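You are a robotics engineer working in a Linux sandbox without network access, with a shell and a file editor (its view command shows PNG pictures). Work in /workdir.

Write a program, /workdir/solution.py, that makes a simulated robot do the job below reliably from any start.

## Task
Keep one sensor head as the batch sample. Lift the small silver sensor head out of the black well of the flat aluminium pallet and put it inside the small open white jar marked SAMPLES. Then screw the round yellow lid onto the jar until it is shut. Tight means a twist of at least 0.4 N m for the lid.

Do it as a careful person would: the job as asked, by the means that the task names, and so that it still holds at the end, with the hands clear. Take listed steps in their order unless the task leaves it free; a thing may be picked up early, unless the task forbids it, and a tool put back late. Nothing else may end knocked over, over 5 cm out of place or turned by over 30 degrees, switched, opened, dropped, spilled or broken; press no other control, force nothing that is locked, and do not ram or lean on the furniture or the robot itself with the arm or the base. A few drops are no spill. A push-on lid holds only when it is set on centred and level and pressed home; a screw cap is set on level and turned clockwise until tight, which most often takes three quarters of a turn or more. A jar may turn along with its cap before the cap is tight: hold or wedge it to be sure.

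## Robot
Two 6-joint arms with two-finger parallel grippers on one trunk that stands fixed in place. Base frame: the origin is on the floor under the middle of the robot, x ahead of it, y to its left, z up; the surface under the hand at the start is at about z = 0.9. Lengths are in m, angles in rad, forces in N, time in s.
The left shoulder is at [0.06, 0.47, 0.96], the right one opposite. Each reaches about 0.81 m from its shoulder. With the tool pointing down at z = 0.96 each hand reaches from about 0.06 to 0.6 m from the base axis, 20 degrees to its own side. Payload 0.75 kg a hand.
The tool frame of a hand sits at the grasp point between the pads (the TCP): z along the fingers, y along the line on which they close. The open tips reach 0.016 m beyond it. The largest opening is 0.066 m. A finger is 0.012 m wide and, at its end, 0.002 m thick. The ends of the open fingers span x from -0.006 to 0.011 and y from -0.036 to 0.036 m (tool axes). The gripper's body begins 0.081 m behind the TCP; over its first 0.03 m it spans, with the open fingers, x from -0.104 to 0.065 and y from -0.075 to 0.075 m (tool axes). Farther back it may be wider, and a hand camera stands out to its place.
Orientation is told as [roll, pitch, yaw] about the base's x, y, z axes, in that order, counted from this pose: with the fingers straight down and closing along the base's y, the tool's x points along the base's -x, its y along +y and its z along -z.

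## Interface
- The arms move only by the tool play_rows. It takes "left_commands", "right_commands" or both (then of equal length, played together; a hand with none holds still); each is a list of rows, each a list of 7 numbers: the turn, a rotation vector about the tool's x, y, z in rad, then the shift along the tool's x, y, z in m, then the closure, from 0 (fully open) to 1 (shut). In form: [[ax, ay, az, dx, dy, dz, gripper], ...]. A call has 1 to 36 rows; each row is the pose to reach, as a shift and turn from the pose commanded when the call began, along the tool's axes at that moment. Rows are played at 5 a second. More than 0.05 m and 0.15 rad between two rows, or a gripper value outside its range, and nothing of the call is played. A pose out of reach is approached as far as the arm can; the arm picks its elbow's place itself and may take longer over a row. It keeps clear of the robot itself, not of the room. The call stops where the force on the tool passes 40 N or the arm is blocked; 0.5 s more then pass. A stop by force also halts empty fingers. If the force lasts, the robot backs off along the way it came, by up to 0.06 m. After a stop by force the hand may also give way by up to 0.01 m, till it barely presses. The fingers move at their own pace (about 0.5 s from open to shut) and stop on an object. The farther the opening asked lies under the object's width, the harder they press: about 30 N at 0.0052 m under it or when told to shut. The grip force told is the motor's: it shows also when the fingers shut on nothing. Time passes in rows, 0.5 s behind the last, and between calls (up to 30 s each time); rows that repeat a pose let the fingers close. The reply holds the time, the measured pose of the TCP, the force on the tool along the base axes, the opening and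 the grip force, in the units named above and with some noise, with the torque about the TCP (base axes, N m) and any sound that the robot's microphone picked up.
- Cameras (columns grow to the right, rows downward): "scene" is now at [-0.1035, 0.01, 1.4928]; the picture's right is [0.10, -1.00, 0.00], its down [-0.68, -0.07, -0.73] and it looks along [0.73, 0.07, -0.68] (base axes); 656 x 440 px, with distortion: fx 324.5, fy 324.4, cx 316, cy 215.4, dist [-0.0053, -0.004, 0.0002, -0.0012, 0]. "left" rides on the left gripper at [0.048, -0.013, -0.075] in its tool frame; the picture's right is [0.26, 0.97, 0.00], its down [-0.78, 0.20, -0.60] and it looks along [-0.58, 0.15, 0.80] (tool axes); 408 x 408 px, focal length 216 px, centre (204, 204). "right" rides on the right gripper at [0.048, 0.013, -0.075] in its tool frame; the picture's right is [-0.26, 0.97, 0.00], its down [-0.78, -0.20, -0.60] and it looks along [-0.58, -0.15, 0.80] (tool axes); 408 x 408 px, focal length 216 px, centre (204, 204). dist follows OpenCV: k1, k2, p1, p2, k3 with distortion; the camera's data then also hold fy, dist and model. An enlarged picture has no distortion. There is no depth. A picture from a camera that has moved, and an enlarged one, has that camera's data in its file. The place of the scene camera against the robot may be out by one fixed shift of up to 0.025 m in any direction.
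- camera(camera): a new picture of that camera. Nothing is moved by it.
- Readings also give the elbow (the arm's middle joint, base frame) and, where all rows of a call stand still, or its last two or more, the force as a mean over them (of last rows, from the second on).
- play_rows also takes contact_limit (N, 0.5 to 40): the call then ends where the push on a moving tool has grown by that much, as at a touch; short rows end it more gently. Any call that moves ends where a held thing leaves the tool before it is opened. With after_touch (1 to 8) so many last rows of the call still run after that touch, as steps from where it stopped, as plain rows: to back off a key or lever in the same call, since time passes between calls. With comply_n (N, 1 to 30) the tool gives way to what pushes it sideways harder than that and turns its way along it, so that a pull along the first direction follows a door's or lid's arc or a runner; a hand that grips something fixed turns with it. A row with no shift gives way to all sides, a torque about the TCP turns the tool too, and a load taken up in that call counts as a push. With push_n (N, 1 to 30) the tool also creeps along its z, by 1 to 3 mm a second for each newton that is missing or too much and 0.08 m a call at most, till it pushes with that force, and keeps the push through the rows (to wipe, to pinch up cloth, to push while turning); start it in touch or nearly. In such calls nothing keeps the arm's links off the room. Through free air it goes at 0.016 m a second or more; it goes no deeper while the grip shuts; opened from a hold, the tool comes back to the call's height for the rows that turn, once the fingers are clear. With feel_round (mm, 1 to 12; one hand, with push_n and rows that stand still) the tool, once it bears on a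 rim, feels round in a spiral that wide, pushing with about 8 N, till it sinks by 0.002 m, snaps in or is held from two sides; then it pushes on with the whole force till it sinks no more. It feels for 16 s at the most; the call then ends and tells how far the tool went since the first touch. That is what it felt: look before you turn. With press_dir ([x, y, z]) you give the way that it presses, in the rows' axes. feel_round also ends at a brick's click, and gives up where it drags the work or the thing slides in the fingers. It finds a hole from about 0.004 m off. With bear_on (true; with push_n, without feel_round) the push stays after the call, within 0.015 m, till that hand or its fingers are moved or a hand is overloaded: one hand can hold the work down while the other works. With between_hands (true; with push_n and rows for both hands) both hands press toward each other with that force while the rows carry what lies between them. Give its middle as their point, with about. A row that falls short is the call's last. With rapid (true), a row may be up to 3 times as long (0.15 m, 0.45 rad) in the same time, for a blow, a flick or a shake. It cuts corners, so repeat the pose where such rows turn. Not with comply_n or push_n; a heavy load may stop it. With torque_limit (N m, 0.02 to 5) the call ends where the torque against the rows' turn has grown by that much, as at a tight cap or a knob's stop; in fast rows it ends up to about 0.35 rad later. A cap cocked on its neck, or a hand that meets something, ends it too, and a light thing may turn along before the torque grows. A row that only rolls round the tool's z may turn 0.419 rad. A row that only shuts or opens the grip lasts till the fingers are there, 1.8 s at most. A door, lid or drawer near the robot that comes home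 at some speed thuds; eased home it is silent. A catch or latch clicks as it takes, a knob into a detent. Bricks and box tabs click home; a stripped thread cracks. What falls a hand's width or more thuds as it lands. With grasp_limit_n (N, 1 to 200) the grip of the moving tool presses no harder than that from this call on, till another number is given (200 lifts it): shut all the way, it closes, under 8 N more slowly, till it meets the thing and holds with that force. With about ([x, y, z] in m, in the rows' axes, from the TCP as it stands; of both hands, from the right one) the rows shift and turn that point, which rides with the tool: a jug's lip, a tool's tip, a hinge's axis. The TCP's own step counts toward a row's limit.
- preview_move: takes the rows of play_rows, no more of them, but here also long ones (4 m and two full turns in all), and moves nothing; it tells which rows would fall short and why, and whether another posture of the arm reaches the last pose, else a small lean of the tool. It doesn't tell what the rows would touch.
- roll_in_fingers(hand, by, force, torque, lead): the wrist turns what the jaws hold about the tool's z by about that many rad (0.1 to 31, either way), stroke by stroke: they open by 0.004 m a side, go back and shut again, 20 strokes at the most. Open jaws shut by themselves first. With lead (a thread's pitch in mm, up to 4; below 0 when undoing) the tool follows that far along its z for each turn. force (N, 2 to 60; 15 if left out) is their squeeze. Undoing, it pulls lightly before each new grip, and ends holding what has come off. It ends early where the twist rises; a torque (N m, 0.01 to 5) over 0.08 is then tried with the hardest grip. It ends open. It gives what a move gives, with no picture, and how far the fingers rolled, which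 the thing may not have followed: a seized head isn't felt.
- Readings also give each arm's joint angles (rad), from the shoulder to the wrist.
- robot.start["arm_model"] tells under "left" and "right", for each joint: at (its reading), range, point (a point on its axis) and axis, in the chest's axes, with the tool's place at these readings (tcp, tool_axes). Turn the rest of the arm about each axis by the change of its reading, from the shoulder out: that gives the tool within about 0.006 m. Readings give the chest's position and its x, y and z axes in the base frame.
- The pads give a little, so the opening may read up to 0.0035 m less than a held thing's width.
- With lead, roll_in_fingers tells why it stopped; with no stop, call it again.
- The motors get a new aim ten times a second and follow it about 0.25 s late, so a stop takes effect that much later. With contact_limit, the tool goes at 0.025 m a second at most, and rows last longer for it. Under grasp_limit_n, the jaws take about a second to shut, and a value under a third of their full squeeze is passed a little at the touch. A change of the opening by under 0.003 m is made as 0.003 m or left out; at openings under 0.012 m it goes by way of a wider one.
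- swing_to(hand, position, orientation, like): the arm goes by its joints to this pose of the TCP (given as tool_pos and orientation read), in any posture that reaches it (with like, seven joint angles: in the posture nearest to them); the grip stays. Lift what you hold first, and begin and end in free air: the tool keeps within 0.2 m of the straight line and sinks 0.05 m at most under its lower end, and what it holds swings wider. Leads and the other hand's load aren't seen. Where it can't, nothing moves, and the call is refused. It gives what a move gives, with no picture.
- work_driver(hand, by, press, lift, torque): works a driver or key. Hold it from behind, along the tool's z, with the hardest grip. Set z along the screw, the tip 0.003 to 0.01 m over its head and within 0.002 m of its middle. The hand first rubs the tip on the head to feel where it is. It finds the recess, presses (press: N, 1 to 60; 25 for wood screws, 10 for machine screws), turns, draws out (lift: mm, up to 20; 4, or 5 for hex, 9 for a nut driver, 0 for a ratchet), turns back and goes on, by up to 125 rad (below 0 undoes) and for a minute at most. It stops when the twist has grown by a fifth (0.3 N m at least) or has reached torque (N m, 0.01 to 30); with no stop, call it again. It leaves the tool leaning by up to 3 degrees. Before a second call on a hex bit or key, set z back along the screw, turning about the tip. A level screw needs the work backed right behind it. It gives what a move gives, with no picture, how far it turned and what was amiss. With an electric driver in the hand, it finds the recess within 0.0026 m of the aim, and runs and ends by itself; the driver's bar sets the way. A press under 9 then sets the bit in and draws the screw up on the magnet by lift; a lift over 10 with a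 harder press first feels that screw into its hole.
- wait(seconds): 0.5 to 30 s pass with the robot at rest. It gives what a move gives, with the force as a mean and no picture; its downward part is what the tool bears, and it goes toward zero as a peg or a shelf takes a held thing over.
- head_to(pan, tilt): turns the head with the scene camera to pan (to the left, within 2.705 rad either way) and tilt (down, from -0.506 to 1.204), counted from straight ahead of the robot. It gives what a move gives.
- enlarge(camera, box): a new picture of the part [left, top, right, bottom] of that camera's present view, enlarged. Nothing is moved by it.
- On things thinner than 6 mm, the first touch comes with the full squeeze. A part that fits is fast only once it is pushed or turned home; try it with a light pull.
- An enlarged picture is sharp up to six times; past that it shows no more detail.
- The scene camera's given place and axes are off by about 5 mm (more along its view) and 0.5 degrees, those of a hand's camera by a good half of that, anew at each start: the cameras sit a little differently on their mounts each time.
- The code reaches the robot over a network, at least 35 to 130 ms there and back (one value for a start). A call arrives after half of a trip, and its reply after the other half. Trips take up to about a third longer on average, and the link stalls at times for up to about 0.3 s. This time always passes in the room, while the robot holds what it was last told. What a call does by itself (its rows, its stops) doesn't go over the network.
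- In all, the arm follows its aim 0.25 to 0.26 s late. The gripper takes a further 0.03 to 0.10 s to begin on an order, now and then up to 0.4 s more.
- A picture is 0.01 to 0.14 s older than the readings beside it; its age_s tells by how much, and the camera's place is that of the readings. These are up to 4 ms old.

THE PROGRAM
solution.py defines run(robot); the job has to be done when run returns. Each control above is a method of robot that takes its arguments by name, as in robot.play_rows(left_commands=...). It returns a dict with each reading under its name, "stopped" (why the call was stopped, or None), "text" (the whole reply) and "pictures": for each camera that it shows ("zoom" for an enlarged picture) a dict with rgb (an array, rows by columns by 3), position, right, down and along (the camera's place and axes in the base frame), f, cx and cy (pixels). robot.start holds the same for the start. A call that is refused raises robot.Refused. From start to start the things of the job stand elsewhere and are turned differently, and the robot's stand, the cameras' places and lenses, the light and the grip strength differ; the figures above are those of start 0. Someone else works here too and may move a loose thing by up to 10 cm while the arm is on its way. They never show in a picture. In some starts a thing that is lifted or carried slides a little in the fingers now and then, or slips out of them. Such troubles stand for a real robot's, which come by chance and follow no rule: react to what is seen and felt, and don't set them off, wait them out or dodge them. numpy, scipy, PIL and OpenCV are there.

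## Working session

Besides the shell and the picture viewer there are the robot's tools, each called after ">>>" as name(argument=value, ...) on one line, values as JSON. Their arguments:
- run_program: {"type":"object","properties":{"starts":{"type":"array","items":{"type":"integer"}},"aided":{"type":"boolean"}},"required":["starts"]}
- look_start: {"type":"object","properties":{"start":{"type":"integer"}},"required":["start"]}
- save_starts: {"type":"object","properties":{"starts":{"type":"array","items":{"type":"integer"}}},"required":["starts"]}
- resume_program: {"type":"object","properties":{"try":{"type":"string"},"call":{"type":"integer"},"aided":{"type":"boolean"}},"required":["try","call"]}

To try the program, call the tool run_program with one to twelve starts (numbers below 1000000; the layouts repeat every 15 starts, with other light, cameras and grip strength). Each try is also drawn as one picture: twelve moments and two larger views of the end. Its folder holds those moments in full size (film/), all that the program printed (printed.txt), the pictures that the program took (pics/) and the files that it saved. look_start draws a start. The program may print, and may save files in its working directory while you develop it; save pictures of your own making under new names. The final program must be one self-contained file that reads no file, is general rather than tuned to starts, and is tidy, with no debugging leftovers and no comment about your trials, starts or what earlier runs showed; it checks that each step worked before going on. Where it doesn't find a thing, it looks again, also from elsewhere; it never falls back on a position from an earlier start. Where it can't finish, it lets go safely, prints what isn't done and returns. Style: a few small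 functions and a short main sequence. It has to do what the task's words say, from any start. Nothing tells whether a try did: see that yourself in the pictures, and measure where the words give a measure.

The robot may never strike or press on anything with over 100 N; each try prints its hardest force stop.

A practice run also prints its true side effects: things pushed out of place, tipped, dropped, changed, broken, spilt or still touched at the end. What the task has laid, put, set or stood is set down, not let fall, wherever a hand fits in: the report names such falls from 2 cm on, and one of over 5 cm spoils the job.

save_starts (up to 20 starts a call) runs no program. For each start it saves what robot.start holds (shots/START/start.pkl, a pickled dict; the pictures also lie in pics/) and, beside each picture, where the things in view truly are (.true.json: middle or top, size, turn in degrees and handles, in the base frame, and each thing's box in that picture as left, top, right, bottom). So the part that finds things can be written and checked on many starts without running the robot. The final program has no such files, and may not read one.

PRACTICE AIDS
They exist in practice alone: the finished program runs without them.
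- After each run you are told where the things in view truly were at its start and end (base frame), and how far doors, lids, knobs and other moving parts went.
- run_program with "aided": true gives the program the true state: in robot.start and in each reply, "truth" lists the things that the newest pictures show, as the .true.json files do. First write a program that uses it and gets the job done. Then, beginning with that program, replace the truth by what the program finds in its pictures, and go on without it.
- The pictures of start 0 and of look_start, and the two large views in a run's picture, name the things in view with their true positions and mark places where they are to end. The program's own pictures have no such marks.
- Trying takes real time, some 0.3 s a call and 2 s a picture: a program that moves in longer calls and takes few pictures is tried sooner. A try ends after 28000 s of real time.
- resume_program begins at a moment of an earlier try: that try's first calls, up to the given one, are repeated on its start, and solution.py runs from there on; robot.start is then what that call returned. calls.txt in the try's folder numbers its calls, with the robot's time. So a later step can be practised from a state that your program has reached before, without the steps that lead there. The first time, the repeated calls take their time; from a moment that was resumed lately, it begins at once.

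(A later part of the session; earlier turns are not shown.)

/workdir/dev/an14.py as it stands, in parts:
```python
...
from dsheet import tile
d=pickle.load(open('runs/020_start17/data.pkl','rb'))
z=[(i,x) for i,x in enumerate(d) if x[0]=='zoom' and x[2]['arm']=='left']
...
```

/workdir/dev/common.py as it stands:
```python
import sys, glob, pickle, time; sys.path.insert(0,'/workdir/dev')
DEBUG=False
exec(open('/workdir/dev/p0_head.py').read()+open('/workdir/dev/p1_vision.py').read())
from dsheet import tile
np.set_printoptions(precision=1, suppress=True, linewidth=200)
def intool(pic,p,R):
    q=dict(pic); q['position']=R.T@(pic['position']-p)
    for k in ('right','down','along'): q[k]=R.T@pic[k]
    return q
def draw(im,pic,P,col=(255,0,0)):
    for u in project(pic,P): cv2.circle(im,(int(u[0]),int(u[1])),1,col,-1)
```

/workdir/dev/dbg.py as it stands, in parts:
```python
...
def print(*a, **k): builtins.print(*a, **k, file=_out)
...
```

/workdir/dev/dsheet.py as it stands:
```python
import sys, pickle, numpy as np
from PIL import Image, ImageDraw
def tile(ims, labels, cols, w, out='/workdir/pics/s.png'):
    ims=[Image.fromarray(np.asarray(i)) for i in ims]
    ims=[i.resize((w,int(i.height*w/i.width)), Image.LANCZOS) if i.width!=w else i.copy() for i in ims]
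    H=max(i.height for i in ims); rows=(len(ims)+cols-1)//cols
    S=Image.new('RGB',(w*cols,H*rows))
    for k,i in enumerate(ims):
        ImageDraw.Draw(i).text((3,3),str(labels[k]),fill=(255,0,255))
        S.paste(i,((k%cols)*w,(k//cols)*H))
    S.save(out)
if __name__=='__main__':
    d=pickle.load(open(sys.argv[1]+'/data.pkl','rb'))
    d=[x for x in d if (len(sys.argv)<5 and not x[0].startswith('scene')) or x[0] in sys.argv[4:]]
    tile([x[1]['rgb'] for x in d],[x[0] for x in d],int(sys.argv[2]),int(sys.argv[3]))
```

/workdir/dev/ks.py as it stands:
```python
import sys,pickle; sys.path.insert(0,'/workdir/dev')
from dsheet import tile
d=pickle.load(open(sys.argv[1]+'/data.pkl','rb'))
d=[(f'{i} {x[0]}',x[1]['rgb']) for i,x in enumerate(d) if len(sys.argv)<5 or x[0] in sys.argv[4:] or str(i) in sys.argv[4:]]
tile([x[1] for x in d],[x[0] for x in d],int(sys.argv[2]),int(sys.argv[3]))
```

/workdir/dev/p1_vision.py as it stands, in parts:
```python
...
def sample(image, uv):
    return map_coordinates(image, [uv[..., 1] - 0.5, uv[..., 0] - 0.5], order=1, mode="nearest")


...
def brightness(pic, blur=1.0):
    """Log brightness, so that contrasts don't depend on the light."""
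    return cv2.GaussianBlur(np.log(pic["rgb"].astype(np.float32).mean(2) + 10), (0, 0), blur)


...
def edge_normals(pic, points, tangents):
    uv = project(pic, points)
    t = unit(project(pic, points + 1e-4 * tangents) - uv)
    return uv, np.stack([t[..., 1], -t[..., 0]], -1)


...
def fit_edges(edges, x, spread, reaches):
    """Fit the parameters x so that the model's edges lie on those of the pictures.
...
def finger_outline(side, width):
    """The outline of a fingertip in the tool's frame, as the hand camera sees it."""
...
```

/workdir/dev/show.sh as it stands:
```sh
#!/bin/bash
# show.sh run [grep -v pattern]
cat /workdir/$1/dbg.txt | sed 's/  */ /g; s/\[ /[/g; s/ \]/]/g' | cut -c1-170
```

```bash
cd /workdir; cat > dev/an15.py <<'E'
import sys,pickle; sys.path.insert(0,'/workdir/dev')
from common import *
np.set_printoptions(precision=2)
def fit_fingertip(pic, side, width):
    grid = np.mgrid[-0.009:0.009:0.0004, -0.009:0.009:0.0004, 0:1].reshape(3, -1).T
    image, (points, tangents) = brightness(pic), finger_outline(side, width)
    uv, normal = edge_normals(pic, points + grid[:, None], tangents)
    score = np.clip(sample(image, uv + 5 * normal) - sample(image, uv - 5 * normal), -0.25, 0.25).mean(1)
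    edges = [(pic, image, 0.06, lambda x: (points + [*x, 0], tangents, True))]
    x, (share,) = fit_edges(edges, grid[score.argmax(), :2], [0.01] * 2, (0.0012, 0.0006))
    return x*1000, share
for run in sys.argv[1:]:
  d=pickle.load(open(run+'/data.pkl','rb'))
  for arm in ('left','right'):
    z=[(i,x) for i,x in enumerate(d) if x[0]=='zoom' and x[2]['arm']==arm and abs(abs(((x[2]['near']-x[2]['place'])@x[2]['facing'])[1])-0.034)<1e-6]
    for k in range(0,min(len(z),30),2):
        ps=[intool(x[1],x[2]['place'],x[2]['facing']) for i,x in z[k:k+2]]
        r=[fit_fingertip(p,s,z[k][1][2]['width']) for p,s in zip(ps,(-1,1))]
        print(run[5:],arm,z[k][0],r[0][0],'%.2f'%r[0][1],r[1][0],'%.2f'%r[1][1], ps[0]['position']*1000)
E
python dev/an15.py runs/020_* runs/019_start{3,16}
```

```text
020_start17 left 29 [ 0.96 -2.06] 0.96 [ 3.39 -8.92] 0.42 [ 47.98 -12.62 -75.28]
020_start17 left 31 [ 0.91 -2.32] 0.96 [ 0.38 -1.16] 1.00 [ 47.98 -12.62 -75.28]
020_start17 left 33 [ 0.95 -2.28] 0.98 [-1.41  7.54] 0.50 [ 47.98 -12.62 -75.28]
020_start17 left 35 [ 0.87 -2.38] 0.98 [ 3.05 -8.81] 0.58 [ 47.98 -12.62 -75.28]
020_start17 left 38 [ 0.92 -2.46] 0.96 [ 3.19 -6.29] 0.52 [ 47.98 -12.62 -75.28]
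020_start17 left 40 [ 0.96 -2.36] 0.98 [ 0.46 -1.26] 1.00 [ 47.98 -12.62 -75.28]
020_start17 left 42 [ 0.97 -2.41] 0.96 [ 0.75 -8.54] 0.54 [ 47.98 -12.62 -75.28]
020_start17 left 44 [ 0.97 -2.26] 0.98 [ 0.33 -4.67] 0.54 [ 47.98 -12.62 -75.28]
020_start17 left 46 [ 0.92 -2.33] 0.98 [ 0.39 -1.21] 0.71 [ 47.98 -12.62 -75.28]
020_start17 left 48 [0.33 6.1 ] 0.75 [ 0.41 -1.04] 1.00 [ 47.98 -12.62 -75.28]
020_start17 left 50 [ 0.81 -2.38] 1.00 [-1.62 -1.17] 0.54 [ 47.98 -12.62 -75.28]
020_start17 left 52 [ 0.41 -2.34] 0.52 [ 0.25 -1.16] 1.00 [ 47.98 -12.62 -75.28]
020_start17 left 54 [ 0.92 -2.45] 0.98 [-2.21 -8.75] 0.69 [ 47.98 -12.62 -75.28]
020_start17 left 56 [ 0.96 -2.28] 0.96 [ 0.33 -1.12] 1.00 [ 47.98 -12.62 -75.28]
020_start17 left 58 [ 0.9 -2.5] 0.98 [-0.98 -3.17] 0.54 [ 47.98 -12.62 -75.28]
020_start17 right 3 [-0.05 -2.99] 0.65 [0.29 1.06] 1.00 [ 48.6   12.56 -74.78]
020_start19 left 25 [-0.12  2.31] 0.92 [ 0.16 -4.37] 0.44 [ 48.16 -12.99 -75.49]
020_start19 left 27 [-0.06  2.19] 0.90 [-0.57  1.82] 1.00 [ 48.16 -12.99 -75.49]
020_start19 left 29 [-0.18  2.26] 0.90 [-0.77  1.98] 0.77 [ 48.16 -12.99 -75.49]
020_start19 left 31 [0.02 2.28] 0.90 [-9.53 -5.85] 0.27 [ 48.16 -12.99 -75.49]
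020_start19 left 34 [-0.   2.2] 0.90 [-0.4   1.82] 0.75 [ 48.16 -12.99 -75.49]
020_start19 left 36 [0.01 2.27] 0.90 [-0.42  1.87] 1.00 [ 48.16 -12.99 -75.49]
020_start19 left 38 [-0.02  2.15] 0.90 [-0.5   1.76] 0.77 [ 48.16 -12.99 -75.49]
020_start19 left 40 [0.01 2.23] 0.90 [ 0.96 -3.88] 0.48 [ 48.16 -12.99 -75.49]
020_start19 left 42 [-0.08  2.2 ] 0.92 [-1.07  2.11] 0.33 [ 48.16 -12.99 -75.49]
020_start19 left 44 [-0.09  2.32] 0.92 [-0.49  1.97] 1.00 [ 48.16 -12.99 -75.49]
020_start19 left 46 [-0.13  2.27] 0.92 [-1.3  -0.27] 0.31 [ 48.16 -12.99 -75.49]
020_start19 left 48 [-0.06  2.17] 0.92 [-0.43  1.77] 1.00 [ 48.16 -12.99 -75.49]
020_start19 right 3 [1.08 1.27] 0.67 [ 1.45 -0.34] 0.90 [ 48.07  13.03 -74.58]
020_start19 right 5 [1.09 1.25] 1.00 [ 1.5  -0.31] 0.88 [ 48.07  13.03 -74.58]
020_start19 right 7 [0.09 1.91] 0.38 [ 1.54 -0.37] 0.85 [ 48.07  13.03 -74.58]
020_start19 right 9 [1.18 1.27] 0.75 [ 1.41 -0.33] 0.90 [ 48.07  13.03 -74.58]
020_start24 left 9 [1.28 2.93] 0.90 [-8.95 -7.64] 0.56 [ 48.55 -12.55 -75.19]
020_start24 left 11 [1.13 3.04] 0.90 [0.92 2.03] 0.98 [ 48.55 -12.55 -75.19]
020_start24 right 3 [ 0.12 -1.91] 0.50 [0.24 2.68] 1.00 [ 47.77  12.48 -74.55]
020_start24 right 5 [ 0.05 -0.2 ] 0.65 [0.19 3.07] 1.00 [ 47.77  12.48 -74.55]
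020_start6 left 29 [1.76 3.19] 0.85 [ 6.23 -9.29] 0.52 [ 48.58 -13.15 -75.09]
020_start6 left 31 [1.83 3.16] 0.85 [ 2.02 -0.04] 1.00 [ 48.58 -13.15 -75.09]
020_start6 right 4 [-5.34 -8.29] 0.54 [-3.21  1.27] 1.00 [ 48.05  12.92 -75.08]
020_start6 right 6 [-3.01  0.68] 0.83 [-3.18  1.34] 1.00 [ 48.05  12.92 -75.08]
019_start3 left 7 [-0.42 -1.16] 0.79 [-0.33 -1.94] 1.00 [ 48.77 -12.63 -74.97]
019_start3 right 3 [-1.06  0.09] 1.00 [-0.79 -0.28] 0.88 [ 47.84  12.66 -74.8 ]
019_start16 left 7 [ 2.28 -2.2 ] 1.00 [2.36 0.35] 1.00 [ 48.07 -12.72 -75.23]
019_start16 right 3 [0.85 2.98] 1.00 [1.16 4.5 ] 1.00 [ 48.92  12.93 -74.48]
```

```bash
cd /workdir; python dev/ks.py runs/020_start17 4 350 3 4 20 21 22 23 24 25 26 27 28 12
```

```text
(no output)
```

View /workdir/pics/s.png

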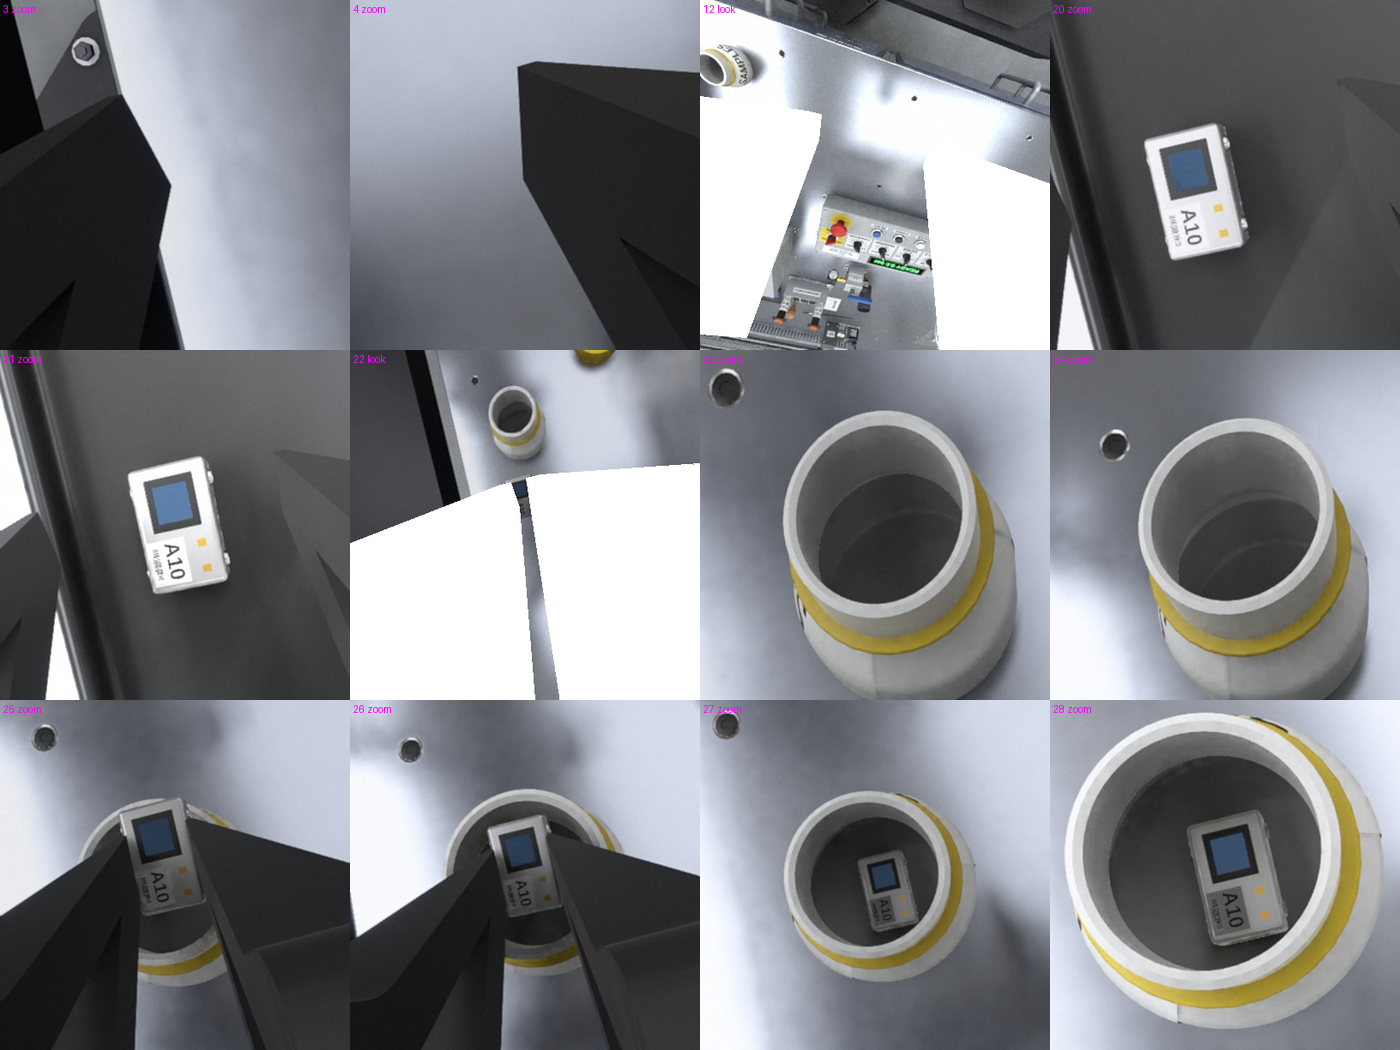

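```bash
cd /workdir; dev/show.sh runs/020_start19 | grep -v '^ *twist' | sed -n '118,290p' | grep -v 'jar score\|lid score\|held shares\|jar shares' | cut -c1-135
```

```text
 nd err [-0.4 -0.4 2.3] step [5. -0. 0.] lead [-2 -3 -16 1 8 -2] q5 1.48 Fz 4.7
 nd err [-1.6 1. -1.6] step [4. -0. -0.] lead [-2 -6 -16 0 1 1] q5 1.48 Fz -4.3
 mv l t=127 to [0.4534 0.1037 0.9902] err [-0. 0.9 -7.7] rot [11. 7. 1.] lead [0 -47 -20 2 6 -7] el 0.75 Fz -9.8 w 0.0425
 mv l t=131 to [0.3742 0.0854 1.0444] err [0.2 -0.5 3.3] rot [-3. -7. 2.] lead [3 -46 1 -2 2 1] el 0.85 Fz 10.1 w 0.0425
sight left jar [0.3924 0.0549 0.9496] axis [0.0048 0.005 1.] rel [0.018 -0.03 -0.0981]
 mv l t=133 to [0.3817 0.0882 0.9996] err [0.4 1.1 2.9] rot [-5. -4. -8.] lead [0 -38 -2 2 0 4] el 1.03 Fz 5.4 w 0.0425
sight left jar [0.3922 0.0548 0.9494] axis [0.0039 -0.0014 1.] rel [0.0101 -0.0345 -0.0531]
held [0.0008 0.0001 0.0062] [-0.0401 -0.0073 -0.9992]
 mv l t=135 to [0.392 0.0561 0.9797] err [0.4 -0.4 1.5] rot [-7. -5. 1.] lead [3 0 -26 2 10 0] el 0.83 Fz -9.8 w 0.0425
again (array([-0. , 0.0006, -0.0002]), array([-0.0329, -0.0033, -0.9995]))
off [0.0002 -0.0003 0.0254]
 mv l t=137 to [0.3923 0.0559 0.9728] err [-0.1 -0.5 -2.4] rot [1. 1. -2.] lead [2 -3 -5 2 4 1] el 0.85 Fz 6.9 w 0.0425
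 nd err [-0.4 -0.2 -3.6] step [-4. -0. 0.] lead [2 -45 -4 2 2 -1] q5 1.63 Fz -0.9
 nd err [-1.1 0.2 -1.4] step [-7. -2. -0.] lead [1 -45 -8 -3 1 -2] q5 1.63 Fz 3.3
 nd err [-1. 0.2 -1.1] step [-2. -4. -4.] lead [1 -48 -6 -6 -2 -2] q5 1.63 Fz -5.5
 nd err [0.2 0.6 -0.3] step [-2. -3. -4.] lead [1 -49 -6 -3 -4 -1] q5 1.63 Fz -2.9
again (array([-0.0002, 0.0004, -0.0002]), array([-0.0332, -0.0003, -0.9994]))
off [0.0008 0.0009 0.0167]
 nd err [-0.1 0.1 1.2] step [0. 6. -0.] lead [2 -48 -5 0 -4 -1] q5 1.63 Fz -4.7
 nd err [-0.1 -0. -2.8] step [2. -0. -0.] lead [1 0 -19 0 10 0] q5 1.63 Fz 7.1
 nd err [-0.9 1. 1.5] step [-5. -0. -0.] lead [2 -46 -19 0 4 0] q5 1.61 Fz -9.6
 nd err [1. -1.4 -0.3] step [3. -0. -6.] lead [2 -5 -11 0 -2 0] q5 1.62 Fz -8.4
again None
off [0.0012 -0.0019 0.0166]
 nd err [0.1 -0.7 0.] step [0. -0. 12.] lead [2 -8 -8 -1 10 -1] q5 1.61 Fz 4.9
 nd err [0.1 1.1 0.] step [0. -2. 3.] lead [2 -9 -5 0 3 0] q5 1.62 Fz -4.2
 nd err [-0. 1. -0.5] step [-0. 4. -4.] lead [1 -11 -3 5 -8 -1] q5 1.63 Fz -6.5
 nd err [-0. -0.9 -1.] step [-0. 3. -4.] lead [2 -14 0 1 -8 1] q5 1.64 Fz -0.8
again (array([-0.0001, 0.0004, -0.0003]), array([-0.0333, -0.0027, -0.9994]))
off [-0.0006 -0.0003 0.0148]
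 nd err [-0.1 -1.5 -0.1] step [4. -4. -0.] lead [1 -4 -2 -4 0 -1] q5 1.63 Fz 5.8
 nd err [-0.3 0.1 1.1] step [4. -5. 6.] lead [1 -5 2 -1 -3 -1] q5 1.62 Fz 4.3
 nd err [-0.2 0. 3.2] step [6. -0. -0.] lead [2 3 -1 -1 1 1] q5 1.63 Fz 10.7
 nd err [-0.2 -0.1 5.3] step [10. -0. -0.] lead [2 5 0 -1 1 1] q5 1.63 Fz 14.8
 nd err [-0.6 0.5 7.4] step [14. -0. 0.] lead [1 10 -3 -1 0 -1] q5 1.63 Fz 2.1
 nd err [-0. -0.4 9.4] step [18. -0. -3.] lead [1 13 -3 0 -6 -1] q5 1.63 Fz 10.1
sunk 0.0013
 TRUE lid {'centre': [0.391, 0.057, 0.954], 'yaw': -19.0, 'tilt': 1, 'foot_top_z': [0.947, 0.96]}
 TRUE sample jar {'centre': [0.391, 0.058, 0.924], 'yaw': -155.0, 'tilt': 1, 'foot_top_z': [0.9, 0.949]}
TROUBLE: the lid doesn't go onto the neck
 TRUE lid {'centre': [0.391, 0.057, 0.954], 'yaw': -19.0, 'tilt': 1, 'foot_top_z': [0.947, 0.96]}
 TRUE sample jar {'centre': [0.391, 0.058, 0.924], 'yaw': -155.0, 'tilt': 1, 'foot_top_z': [0.9, 0.949]}
 TRUE sensor head {'centre': [0.392, 0.058, 0.909], 'yaw': -100.0, 'tilt': 1, 'foot_top_z': [0.904, 0.914]}
== start_lid 162
 mv l t=157 to [0.3921 0.0552 0.9914] err [0.4 -0.3 2.8] rot [-6. -6. 6.] lead [1 0 -26 1 6 -2] el 0.74 Fz -11.3 w 0.0425
 mv l t=160 to [0.366 0.1326 1.0164] err [0.4 -0.3 7.5] rot [-8. -15. 3.] lead [-3 -34 2 9 -9 -10] el 1.76 Fz 3.9 w 0.0425
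sight left jar [0.3856 0.0546 0.9455] axis [-0.0022 0.0072 1.] rel [0.0192 -0.0777 -0.0784]
overreach left jar -0.0053
 mv l t=163 to [0.3748 0.0879 1.0455] err [0.4 0. -0.2] rot [-5. 3. 0.] lead [5 1 -27 -5 9 1] el 0.87 Fz -11.3 w 0.0425
sight left jar [0.3922 0.0552 0.9491] axis [-0.0024 -0.0061 1.] rel [0.017 -0.0327 -0.0962]
 mv l t=166 to [0.3814 0.0884 0.9991] err [1.9 -0.1 -3.2] rot [2. -2. 3.] lead [-1 -5 1 -2 -3 0] el 1.03 Fz 6.5 w 0.0425
sight left jar [0.3922 0.0549 0.9493] axis [0.0058 -0.0009 1.] rel [0.0089 -0.0334 -0.0466]
held [0.0009 0.0002 0.0064] [-0.0142 0.0017 -0.9999]
 mv l t=168 to [0.392 0.056 0.9797] err [-1.7 -1.3 3.2] rot [-12. -2. -5.] lead [4 5 -34 3 16 2] el 0.83 Fz -8.6 w 0.0425
 nd err [0.4 -0.3 1.] step [6. -11. 0.] lead [4 2 -26 -2 10 3] q5 1.65 Fz -1.7
again (array([-0.0001, 0.0002, -0.0001]), array([-0.0129, 0.001 , -0.9999]))
off [0.0002 0.0001 0.0248]
 mv l t=170 to [0.3923 0.0556 0.9729] err [0.1 0.4 -3.5] rot [8. 6. -3.] lead [0 -7 5 4 -8 5] el 0.84 Fz 8.3 w 0.0425
 nd err [0. 0.8 -6.8] step [-7. 0. -0.] lead [-1 -39 -9 5 3 2] q5 1.64 Fz 5.6
 nd err [1.4 -1.6 -2.5] step [-13. 3. -3.] lead [0 -42 -14 4 7 3] q5 1.63 Fz 6.3
 nd err [-1. 0.5 -1.2] step [-5. 0. 11.] lead [0 -44 -14 0 10 3] q5 1.61 Fz -0.4
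 nd err [-1. 0.8 -0.9] step [-2. -2. -5.] lead [0 -46 -13 -4 0 3] q5 1.62 Fz -9.3
again (array([-0.0001, 0.0001, -0.0001]), array([-0.0096, 0.0043, -0.9999]))
off [-0.0009 0.0007 0.0165]
 nd err [0.4 1. 2.] step [0. -2. -5.] lead [0 -45 -11 0 -5 1] q5 1.62 Fz -8.0
 nd err [0.8 -2. -0.9] step [4. 5. -3.] lead [0 3 -16 1 10 2] q5 1.62 Fz 6.8
 nd err [0.2 -0.4 -1.1] step [-2. -3. 10.] lead [1 -48 -15 -2 11 5] q5 1.61 Fz -4.6
 nd err [-0. 0.5 -0.8] step [-2. -0. 2.] lead [2 -51 -13 -2 7 5] q5 1.61 Fz -6.6
again (array([-0. , 0.0003, -0.0003]), array([-0.0089, 0.0009, -1.]))
off [-0.0001 0.0004 0.0153]
 nd err [0.1 0.1 -2.] step [4. 0. -0.] lead [1 0 -15 -1 10 6] q5 1.62 Fz 6.9
 nd err [0.1 -0. 1.3] step [5. 0. 0.] lead [1 8 -19 -1 14 5] q5 1.62 Fz 6.3
 nd err [0.1 -0. 3.4] step [7. 0. 0.] lead [1 10 -20 -1 15 5] q5 1.61 Fz 7.8
 nd err [-0.3 0.6 5.6] step [11. 0. 0.] lead [1 12 -17 0 9 -2] q5 1.61 Fz 1.9
 nd err [-0.2 0.5 8.] step [15. 0. -3.] lead [0 19 -19 2 9 -2] q5 1.62 Fz 8.7
 nd err [0.2 -0. 10.3] step [19. 0. -2.] lead [1 16 -6 1 -1 -3] q5 1.62 Fz 3.1
sunk 0.0027
 TRUE lid {'centre': [0.392, 0.057, 0.954], 'yaw': -20.0, 'tilt': 0, 'foot_top_z': [0.947, 0.96]}
 TRUE sample jar {'centre': [0.391, 0.058, 0.924], 'yaw': -154.0, 'tilt': 1, 'foot_top_z': [0.9, 0.949]}
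TROUBLE: the lid doesn't go onto the neck
 TRUE lid {'centre': [0.392, 0.057, 0.954], 'yaw': -20.0, 'tilt': 0, 'foot_top_z': [0.947, 0.96]}
 TRUE sample jar {'centre': [0.391, 0.058, 0.924], 'yaw': -154.0, 'tilt': 1, 'foot_top_z': [0.9, 0.949]}
 TRUE sensor head {'centre': [0.392, 0.058, 0.909], 'yaw': -100.0, 'tilt': 1, 'foot_top_z': [0.904, 0.914]}
== start_lid 197
 mv l t=186 to [0.3925 0.0559 0.9913] err [1.5 -2. -0.2] rot [-2. 1. -6.] lead [1 -12 -4 -1 -3 -2] el 0.72 Fz -11.0 w 0.0421
 mv l t=189 to [0.3659 0.1327 1.0163] err [-4.5 3.2 4.4] rot [10. 2. -6.] lead [-4 -35 4 10 -13 -8] el 1.77 Fz 3.8 w 0.0421
sight left jar [0.3863 0.0539 0.9454] axis [-0.0027 0.0054 1.] rel [0.0249 -0.082 -0.0753]
overreach left jar -0.0041
 mv l t=192 to [0.3754 0.0871 1.0454] err [-0.4 1.7 0.2] rot [-4. -1. 3.] lead [6 0 -23 -3 8 4] el 0.88 Fz -13.0 w 0.0421
sight left jar [0.3926 0.0548 0.9492] axis [-0.0034 -0.0037 1.] rel [0.0176 -0.034 -0.0964]
 mv l t=195 to [0.3817 0.0881 0.9992] err [2. 0.2 -3.7] rot [-1. -5. 3.] lead [-2 -1 -7 0 3 2] el 1.04 Fz 7.2 w 0.0421
sight left jar [0.3925 0.0542 0.9493] axis [0.0062 -0.002 1.] rel [0.0088 -0.0341 -0.0462]
held [0.0016 0.0003 0.0056] [-0.0092 0.0178 -0.9998]
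 mv l t=197 to [0.3921 0.056 0.9789] err [-1.7 -1.4 -0.4] rot [-6. 5. 3.] lead [4 1 -27 3 12 -1] el 0.83 Fz -8.2 w 0.0421
 nd err [-0.4 -1.2 -0.6] step [-0. -11. 0.] lead [4 -2 -23 -6 12 -1] q5 1.65 Fz -4.4
 nd err [1. -0.4 -0.3] step [-0. -5. 0.] lead [5 -4 -18 -3 7 1] q5 1.65 Fz -9.1
again (array([-0.0003, 0.0001, -0.0001]), array([-0.0073, 0.0151, -0.9999]))
off [0.0007 -0. 0.0235]
 mv l t=200 to [0.3924 0.0556 0.9721] err [-0.5 0.1 -1.4] rot [4. 0. -10.] lead [3 -36 -9 5 3 0] el 0.85 Fz 6.3 w 0.0421
 nd err [-0.6 0.1 -1.2] step [-3. -0. -2.] lead [3 -36 -13 5 4 0] q5 1.63 Fz 0.4
 nd err [0.2 0.5 -0.7] step [-2. -2. -2.] lead [3 -39 -10 -2 0 1] q5 1.63 Fz -2.7
 nd err [-0.2 0.1 -0.5] step [-0. 2. -0.] lead [3 -39 -9 6 0 0] q5 1.63 Fz 2.2
again (array([-0.0002, 0.0002, -0.0001]), array([-0.0085, 0.0057, -0.9999]))
off [-0.0002 -0.0003 0.0167]
 nd err [-0.9 -0.7 0.3] step [4. -0. 0.] lead [3 5 -15 3 4 1] q5 1.63 Fz 6.9
 nd err [-0.1 -0.2 0.8] step [5. -6. 0.] lead [2 2 -14 -2 4 1] q5 1.62 Fz 3.4
 nd err [-0. -0.6 1.2] step [6. -0. 0.] lead [2 3 -13 -3 4 1] q5 1.62 Fz 6.4
 nd err [-0.3 1.1 -0.9] step [7. -2. 3.] lead [2 1 -17 0 10 1] q5 1.62 Fz 6.5
 nd err [0.1 0.1 -0.] step [2. 2. -5.] lead [2 1 -16 7 -1 0] q5 1.63 Fz -0.3
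 nd err [0.6 -1. 1.9] step [4. 0. -0.] lead [2 3 -13 6 2 0] q5 1.62 Fz -2.1
 nd err [-0.1 0.1 4.] step [8. -0. 6.] lead [3 8 -12 4 11 -1] q5 1.62 Fz -1.6
 nd err [-0.2 0.2 6.1] step [12. -0. -0.] lead [3 13 -13 2 10 0] q5 1.63 Fz 11.4
sunk 0.0069
 TRUE lid {'centre': [0.392, 0.058, 0.949], 'yaw': -21.0, 'tilt': 1, 'foot_top_z': [0.942, 0.955]}
 TRUE sample jar {'centre': [0.392, 0.058, 0.924], 'yaw': -155.0, 'tilt': 1, 'foot_top_z': [0.9, 0.948]}
 nd err [-1.9 0.1 -0.7] step [-2. -0. 0.] lead [5 -39 -6 2 -3 0] q5 1.64 Fz -5.9
 mv l t=221 to [0.3891 0.0588 0.9948] err [-0.6 0.9 -1.5] rot [5. 3. 4.] lead [3 -39 -34 0 12 -4] el 0.74 Fz -9.9 w 0.0659
 TRUE lid {'centre': [0.388, 0.064, 0.947], 'yaw': 156.0, 'tilt': 0, 'foot_top_z': [0.941, 0.953]}
 TRUE sample jar {'centre': [0.388, 0.064, 0.924], 'yaw': 156.0, 'tilt': 0, 'foot_top_z': [0.9, 0.948]}
== tighten_lid 231
 mv l t=227 to [0.3665 0.1321 1.0203] err [0.6 -0.6 4.9] rot [-8. -8. -4.] lead [0 -33 -3 2 -2 6] el 1.75 Fz 4.7 w 0.0659
sight left shut jar [0.3836 0.0614 0.9516] axis [-0.0012 0.024 0.9997] rel [0.0165 -0.0701 -0.0736]
overreach left shut jar -0.0082
 mv l t=234 to [0.3591 0.0667 1.0516] err [0.2 0.1 0.8] rot [-1. 2. -1.] lead [6 -1 -24 -4 8 -2] el 0.74 Fz -14.0 w 0.0659
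sight left shut jar [0.3897 0.0605 0.9553] axis [-0.0309 0.0346 0.9989] rel [0.0304 -0.0063 -0.0971]
 mv l t=236 to [0.3898 0.06 1.0073] err [0.4 -1.4 0.9] rot [3. -4. -4.] lead [-3 -9 -6 1 -11 1] el 0.72 Fz -9.2 w 0.0659
sight left shut jar [0.3898 0.0611 0.9541] axis [-0.0092 0.0144 0.9999] rel [-0.0004 0.0025 -0.0541]
 mv l t=238 to [0.3899 0.0607 0.9801] err [2.4 -1.4 -6.4] rot [4. 2. 2.] lead [-1 -50 5 3 -7 5] el 0.86 Fz 7.0 w 0.0659
 nd err [-1.1 2.1 -0.3] step [-12. 6. 12.] lead [-1 -43 -9 5 9 5] q5 1.63 Fz 4.4
 nd err [1.4 -1.5 -0.7] step [-0. 0. -12.] lead [-1 -41 -12 5 6 1] q5 1.64 Fz 7.5
 nd err [-0.5 -0.5 -1.3] step [-0. 0. 10.] lead [-1 -39 -18 0 15 1] q5 1.62 Fz 5.4
```

```bash
cd /workdir; dev/show.sh runs/020_start19 | sed -n '290,400p' | grep -v 'jar score\|lid score\|held shares\|jar shares\|^twist [0-9]' | cut -c1-135 | head -50
```

```text
sight left shut jar [0.3892 0.0618 0.9534] axis [-0.0211 0.0386 0.999] rel [-0.0002 0.0016 -0.0254]
 mv l t=242 to [0.3892 0.0613 0.9614] err [-3. 1.8 -0.9] rot [8. 12. 0.] lead [5 -37 -2 -4 -3 0] el 0.95 Fz 6.2 w 0.0659
 nd err [0.3 -0.3 -2.8] step [-0. -7. -16.] lead [4 -37 -7 -1 4 1] q5 1.58 Fz 5.4
 nd err [-0.1 0.5 -2.7] step [-5. 0. 0.] lead [4 -47 -9 1 1 1] q5 1.56 Fz 2.5
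 nd err [-0.4 0.8 -2.3] step [-5. 0. -0.] lead [3 -50 -11 1 1 1] q5 1.56 Fz -4.7
 nd err [-0.4 0.8 1.5] step [-4. 0. -4.] lead [3 -48 -10 1 -2 1] q5 1.56 Fz -4.2
 mv l t=249 to [0.3895 0.0607 0.9696] err [-2.2 3.3 -1.1] rot [8. 13. 3.] lead [1 -4 -20 0 9 -1] el 0.92 Fz -8.6 w 0.0425
 mv l t=251 to [0.3955 0.0904 0.9728] err [-0.1 -0.2 2.8] rot [5. -11. -2.] lead [-4 -44 2 12 -5 -7] el 1.42 Fz 1.0 w 0.0425
 mv r t=256 to [0.3753 -0.0075 1.0207] err [-0.7 -0.8 -2.] rot [-3. -2. -4.] lead [-2 0 -21 7 -1 -4] el 1.44 Fz -1.7 w 0.0659
 mv r t=258 to [0.3816 0.024 0.9825] err [-0.3 0.9 -0.3] rot [-1. 4. -1.] lead [-3 -3 -17 8 -4 -5] el 1.36 Fz -0.7 w 0.0659
tilted score 1.7007756 [0.009 0.011 0.]
 mv r t=259 to [0.3938 0.0508 0.9633] err [1.8 -1.4 -0.] rot [-3. -6. -3.] lead [-1 -2 -19 7 6 -6] el 1.24 Fz -2.5 w 0.0659
 nd err [0.2 0.9 0.9] step [0. 18. 0.] lead [-1 -6 -12 7 1 -6] q5 0.77 Fz -1.9
tilted score 1.5186579 [-0.004 -0.002 0.]
 mv r t=262 to [0.394 0.07 0.9331] err [0.8 0.1 -1.7] rot [0. 8. -5.] lead [1 -7 -14 3 -7 -9] el 1.19 Fz 0.6 w 0.0659
 mv r t=268 to [0.3868 0.0213 0.9928] err [-2.9 -1. -18.3] rot [-29. 20. 10.] lead [-3 -42 -9 2 1 1] el 1.35 Fz -5.7 w 0.0655
 mv r t=269 to [0.3839 0.0203 0.9923] err [-0.1 0. -2.] rot [-0. -1. 2.] lead [-3 -44 -18 -1 6 0] el 1.31 Fz -8.3 w 0.0655
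 mv r t=274 to [0.28 -0.38 1.13] err [-3.4 -1.3 5.7] rot [10. -25. -4.] lead [-2 -20 -18 -2 9 -4] el 1.70 Fz -8.5 w 0.0655
 mv l t=275 to [0.3895 0.0607 0.9696] err [-1.7 1.4 0.] rot [2. 3. -0.] lead [5 3 -32 -3 10 5] el 0.92 Fz -8.3 w 0.0425
 nd err [1.1 -2.5 -0.1] step [0. -0. -11.] lead [4 -3 -21 -1 -2 3] q5 1.60 Fz -6.4
 nd err [-1. 0.3 0.1] step [-0. -0. 13.] lead [4 -3 -20 -3 5 5] q5 1.58 Fz -8.5
 nd err [0.3 -1.9 -2.] step [4. -3. -4.] lead [3 -1 -19 -4 5 3] q5 1.60 Fz 1.1
 nd err [0.4 0. 0.5] step [0. -5. 9.] lead [3 -1 -18 -3 5 2] q5 1.59 Fz -4.8
 nd err [0.4 -0.2 2.2] step [5. 0. 0.] lead [3 7 -17 -1 5 3] q5 1.60 Fz -2.2
 mv l t=284 to [0.3892 0.0609 1.0105] err [1.5 -2. -1.2] rot [-8. 3. -5.] lead [-1 -5 -18 5 7 0] el 0.73 Fz -11.1 w 0.0659
TROUBLE: the fingers have missed the shut jar
 TRUE lid {'centre': [0.389, 0.064, 0.947], 'yaw': 155.0, 'tilt': 0, 'foot_top_z': [0.941, 0.953]}
 TRUE sample jar {'centre': [0.389, 0.064, 0.924], 'yaw': 154.0, 'tilt': 0, 'foot_top_z': [0.9, 0.948]}
 TRUE sensor head {'centre': [0.393, 0.059, 0.909], 'yaw': -100.0, 'tilt': 1, 'foot_top_z': [0.904, 0.914]}
== tighten_lid 276
 mv l t=291 to [0.3627 0.1395 1.0204] err [-0.9 0.3 3.] rot [-7. -5. 3.] lead [-1 -35 -2 3 2 4] el 1.79 Fz 4.0 w 0.0659
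sight left shut jar [0.3841 0.0613 0.9515] axis [-0.0043 0.0235 0.9997] rel [0.0223 -0.0785 -0.0719]
overreach left shut jar -0.0078
 mv l t=298 to [0.3594 0.0668 1.0515] err [-0.3 1.3 1.2] rot [-0. 3. 1.] lead [7 -2 -20 -6 3 0] el 0.75 Fz -14.1 w 0.0659
sight left shut jar [0.391 0.061 0.9552] axis [-0.0309 0.0362 0.9989] rel [0.0319 -0.0071 -0.0975]
 mv l t=299 to [0.391 0.0606 1.0072] err [0.7 1. -0.7] rot [7. -2. -1.] lead [-1 -4 -18 0 -2 2] el 0.74 Fz -8.7 w 0.0659
sight left shut jar [0.3907 0.0615 0.9541] axis [-0.0134 0.0301 0.9995] rel [-0.001 -0.0001 -0.0524]
 mv l t=301 to [0.3907 0.061 0.9801] err [0.9 0.3 -5.9] rot [14. 8. 2.] lead [0 -51 7 5 -10 2] el 0.86 Fz 6.8 w 0.0659
 nd err [0.5 0. -0.7] step [-11. 4. 0.] lead [0 -48 0 6 -2 3] q5 1.65 Fz 4.2
sight left shut jar [0.3904 0.0619 0.9536] axis [-0.0133 0.0415 0.999] rel [-0.0008 0.0009 -0.0258]
 mv l t=303 to [0.3904 0.0614 0.9616] err [0.4 -0.3 -2.3] rot [-0. 3. -3.] lead [1 -52 7 4 -7 6] el 0.94 Fz 4.2 w 0.0659
 nd err [-0. -0.2 0.3] step [-4. 0. 0.] lead [1 -44 -7 3 5 4] q5 1.57 Fz 4.9
 mv l t=307 to [0.3895 0.0614 0.9662] err [-1.8 -1.5 0.6] rot [-2. -2. -3.] lead [2 -2 -19 1 5 4] el 0.93 Fz -7.6 w 0.0436
 mv l t=309 to [0.3951 0.0894 0.9696] err [-0.7 1.5 -1.7] rot [2. 4. 5.] lead [0 -41 -3 5 -3 -1] el 1.44 Fz 1.1 w 0.0425
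 nd err [-0.7 1.7 -1.6] step [-0. 0. -7.] lead [1 -40 -5 4 -9 0] q5 1.12 Fz -4.1
 nd err [1.9 0.2 -1.2] step [-0. 0. -8.] lead [1 -40 -5 4 -2 -1] q5 1.12 Fz 1.6
 nd err [0.8 0.9 -1.2] step [-0. 0. 7.] lead [0 -39 -6 6 7 -3] q5 1.10 Fz -2.1
 nd err [0.4 0.6 -0.9] step [-0. 7. 0.] lead [1 -39 -6 7 7 -2] q5 1.11 Fz -1.4
 mv r t=318 to [0.3765 -0.0074 1.0209] err [2.6 -0.3 4.8] rot [7. -3. 1.] lead [7 -7 -6 3 -15 4] el 1.42 Fz -1.8 w 0.0655
 mv r t=320 to [0.3828 0.0241 0.9827] err [-0.2 0.2 -1.6] rot [-3. 3. -2.] lead [6 -10 -6 5 -16 -1] el 1.36 Fz -0.7 w 0.0655
```

```bash
cd /workdir; python - <<'E'
import pickle,numpy as np
L=pickle.load(open('runs/020_start19/log.pkl','rb'))
for i in range(253,266):
    n,kw,r=L[i]
    print(i,n,[k for k in kw][:1], r.get('t'), r.get('right_width'), r.get('right_grasp_force'), r.get('left_width'), r.get('stopped'))
d=pickle.load(open('runs/020_start19/data.pkl','rb'))
print([(i,x[0],x[2].get('arm')) for i,x in enumerate(d)][85:115])
E
grep -h 'mv r' runs/0{19,20}_*/dbg.txt | head -0; for d in runs/019_* runs/020_*; do python - $d <<'E'
import pickle,sys
L=pickle.load(open(sys.argv[1]+'/log.pkl','rb'))
w=[(r['right_width'],r['right_grasp_force']) for n,kw,r in L[1:] if n=='play_rows' and 'right_commands' in kw and kw['right_commands'][0][6]==1.0 and r['right_width']>0.03]
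print(sys.argv[1],w)
E
done
```

```text
253 play_rows ['right_commands'] 256.4 0.0659 0.1 0.0425 None
254 play_rows ['right_commands'] 257.6 0.0659 0.0 0.0425 None
255 enlarge ['camera'] None None None None None
256 play_rows ['right_commands'] 258.8 0.0659 0.0 0.0425 None
257 play_rows ['right_commands'] 259.8 0.0659 0.1 0.0425 None
258 enlarge ['camera'] None None None None None
259 play_rows ['right_commands'] 261.6 0.0659 0.1 0.0425 None
260 play_rows ['right_commands'] 263.2 0.0464 33.0 0.0425 None
261 play_rows ['right_commands'] 264.6 0.0655 0.1 0.0425 None
262 play_rows ['right_commands'] 265.7 0.0655 0.0 0.0425 None
263 play_rows ['right_commands'] 267.7 0.0655 0.1 0.0425 None
264 play_rows ['right_commands'] 268.9 0.0655 0.0 0.0425 None
265 play_rows ['right_commands'] 273.5 0.0655 0.0 0.0425 None
[(85, 'scene', None), (86, 'look', None), (87, 'zoom', 'left'), (88, 'zoom', 'left'), (89, 'look', None), (90, 'zoom', 'left'), (91, 'zoom', 'left'), (92, 'zoom', 'left'), (93, 'zoom', 'left'), (94, 'zoom', 'left'), (95, 'look', None), (96, 'look', None), (97, 'look', None), (98, 'zoom', 'left'), (99, 'zoom', 'left'), (100, 'zoom', 'left'), (101, 'zoom', 'left'), (102, 'zoom', 'right'), (103, 'zoom', 'right'), (104, 'look', None), (105, 'look', None), (106, 'scene', None), (107, 'look', None), (108, 'zoom', 'left'), (109, 'zoom', 'left'), (110, 'zoom', 'left'), (111, 'zoom', 'left'), (112, 'zoom', 'right'), (113, 'zoom', 'right'), (114, 'look', None)]
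runs/019_start16 [(0.0497, 26.7)]
runs/019_start24 [(0.0483, 31.3)]
runs/019_start3 [(0.0504, 33.2)]
runs/019_start6 [(0.0493, 33.1), (0.0493, 33.1), (0.0493, 32.9), (0.0493, 32.7), (0.0493, 33.0), (0.0493, 33.0), (0.0508, 33.0), (0.0495, 33.3), (0.0495, 33.2), (0.0495, 33.0), (0.0495, 32.5), (0.0495, 32.7), (0.0495, 32.9), (0.0495, 32.6)]
runs/020_start17 [(0.0477, 32.8)]
runs/020_start19 [(0.0464, 33.0), (0.049, 33.2)]
runs/020_start24 [(0.0483, 30.9)]
runs/020_start6 [(0.049, 33.1), (0.049, 32.5), (0.049, 33.0), (0.049, 33.9), (0.049, 33.1), (0.049, 33.1), (0.049, 33.0), (0.0493, 33.2), (0.049, 32.7), (0.049, 33.2), (0.049, 33.0), (0.049, 32.5), (0.049, 32.7), (0.049, 32.8)]
```

```bash
cd /workdir; python dev/ks.py runs/020_start19 4 350 102 103 112 113 114 100 101 111
```

```text
(no output)
```

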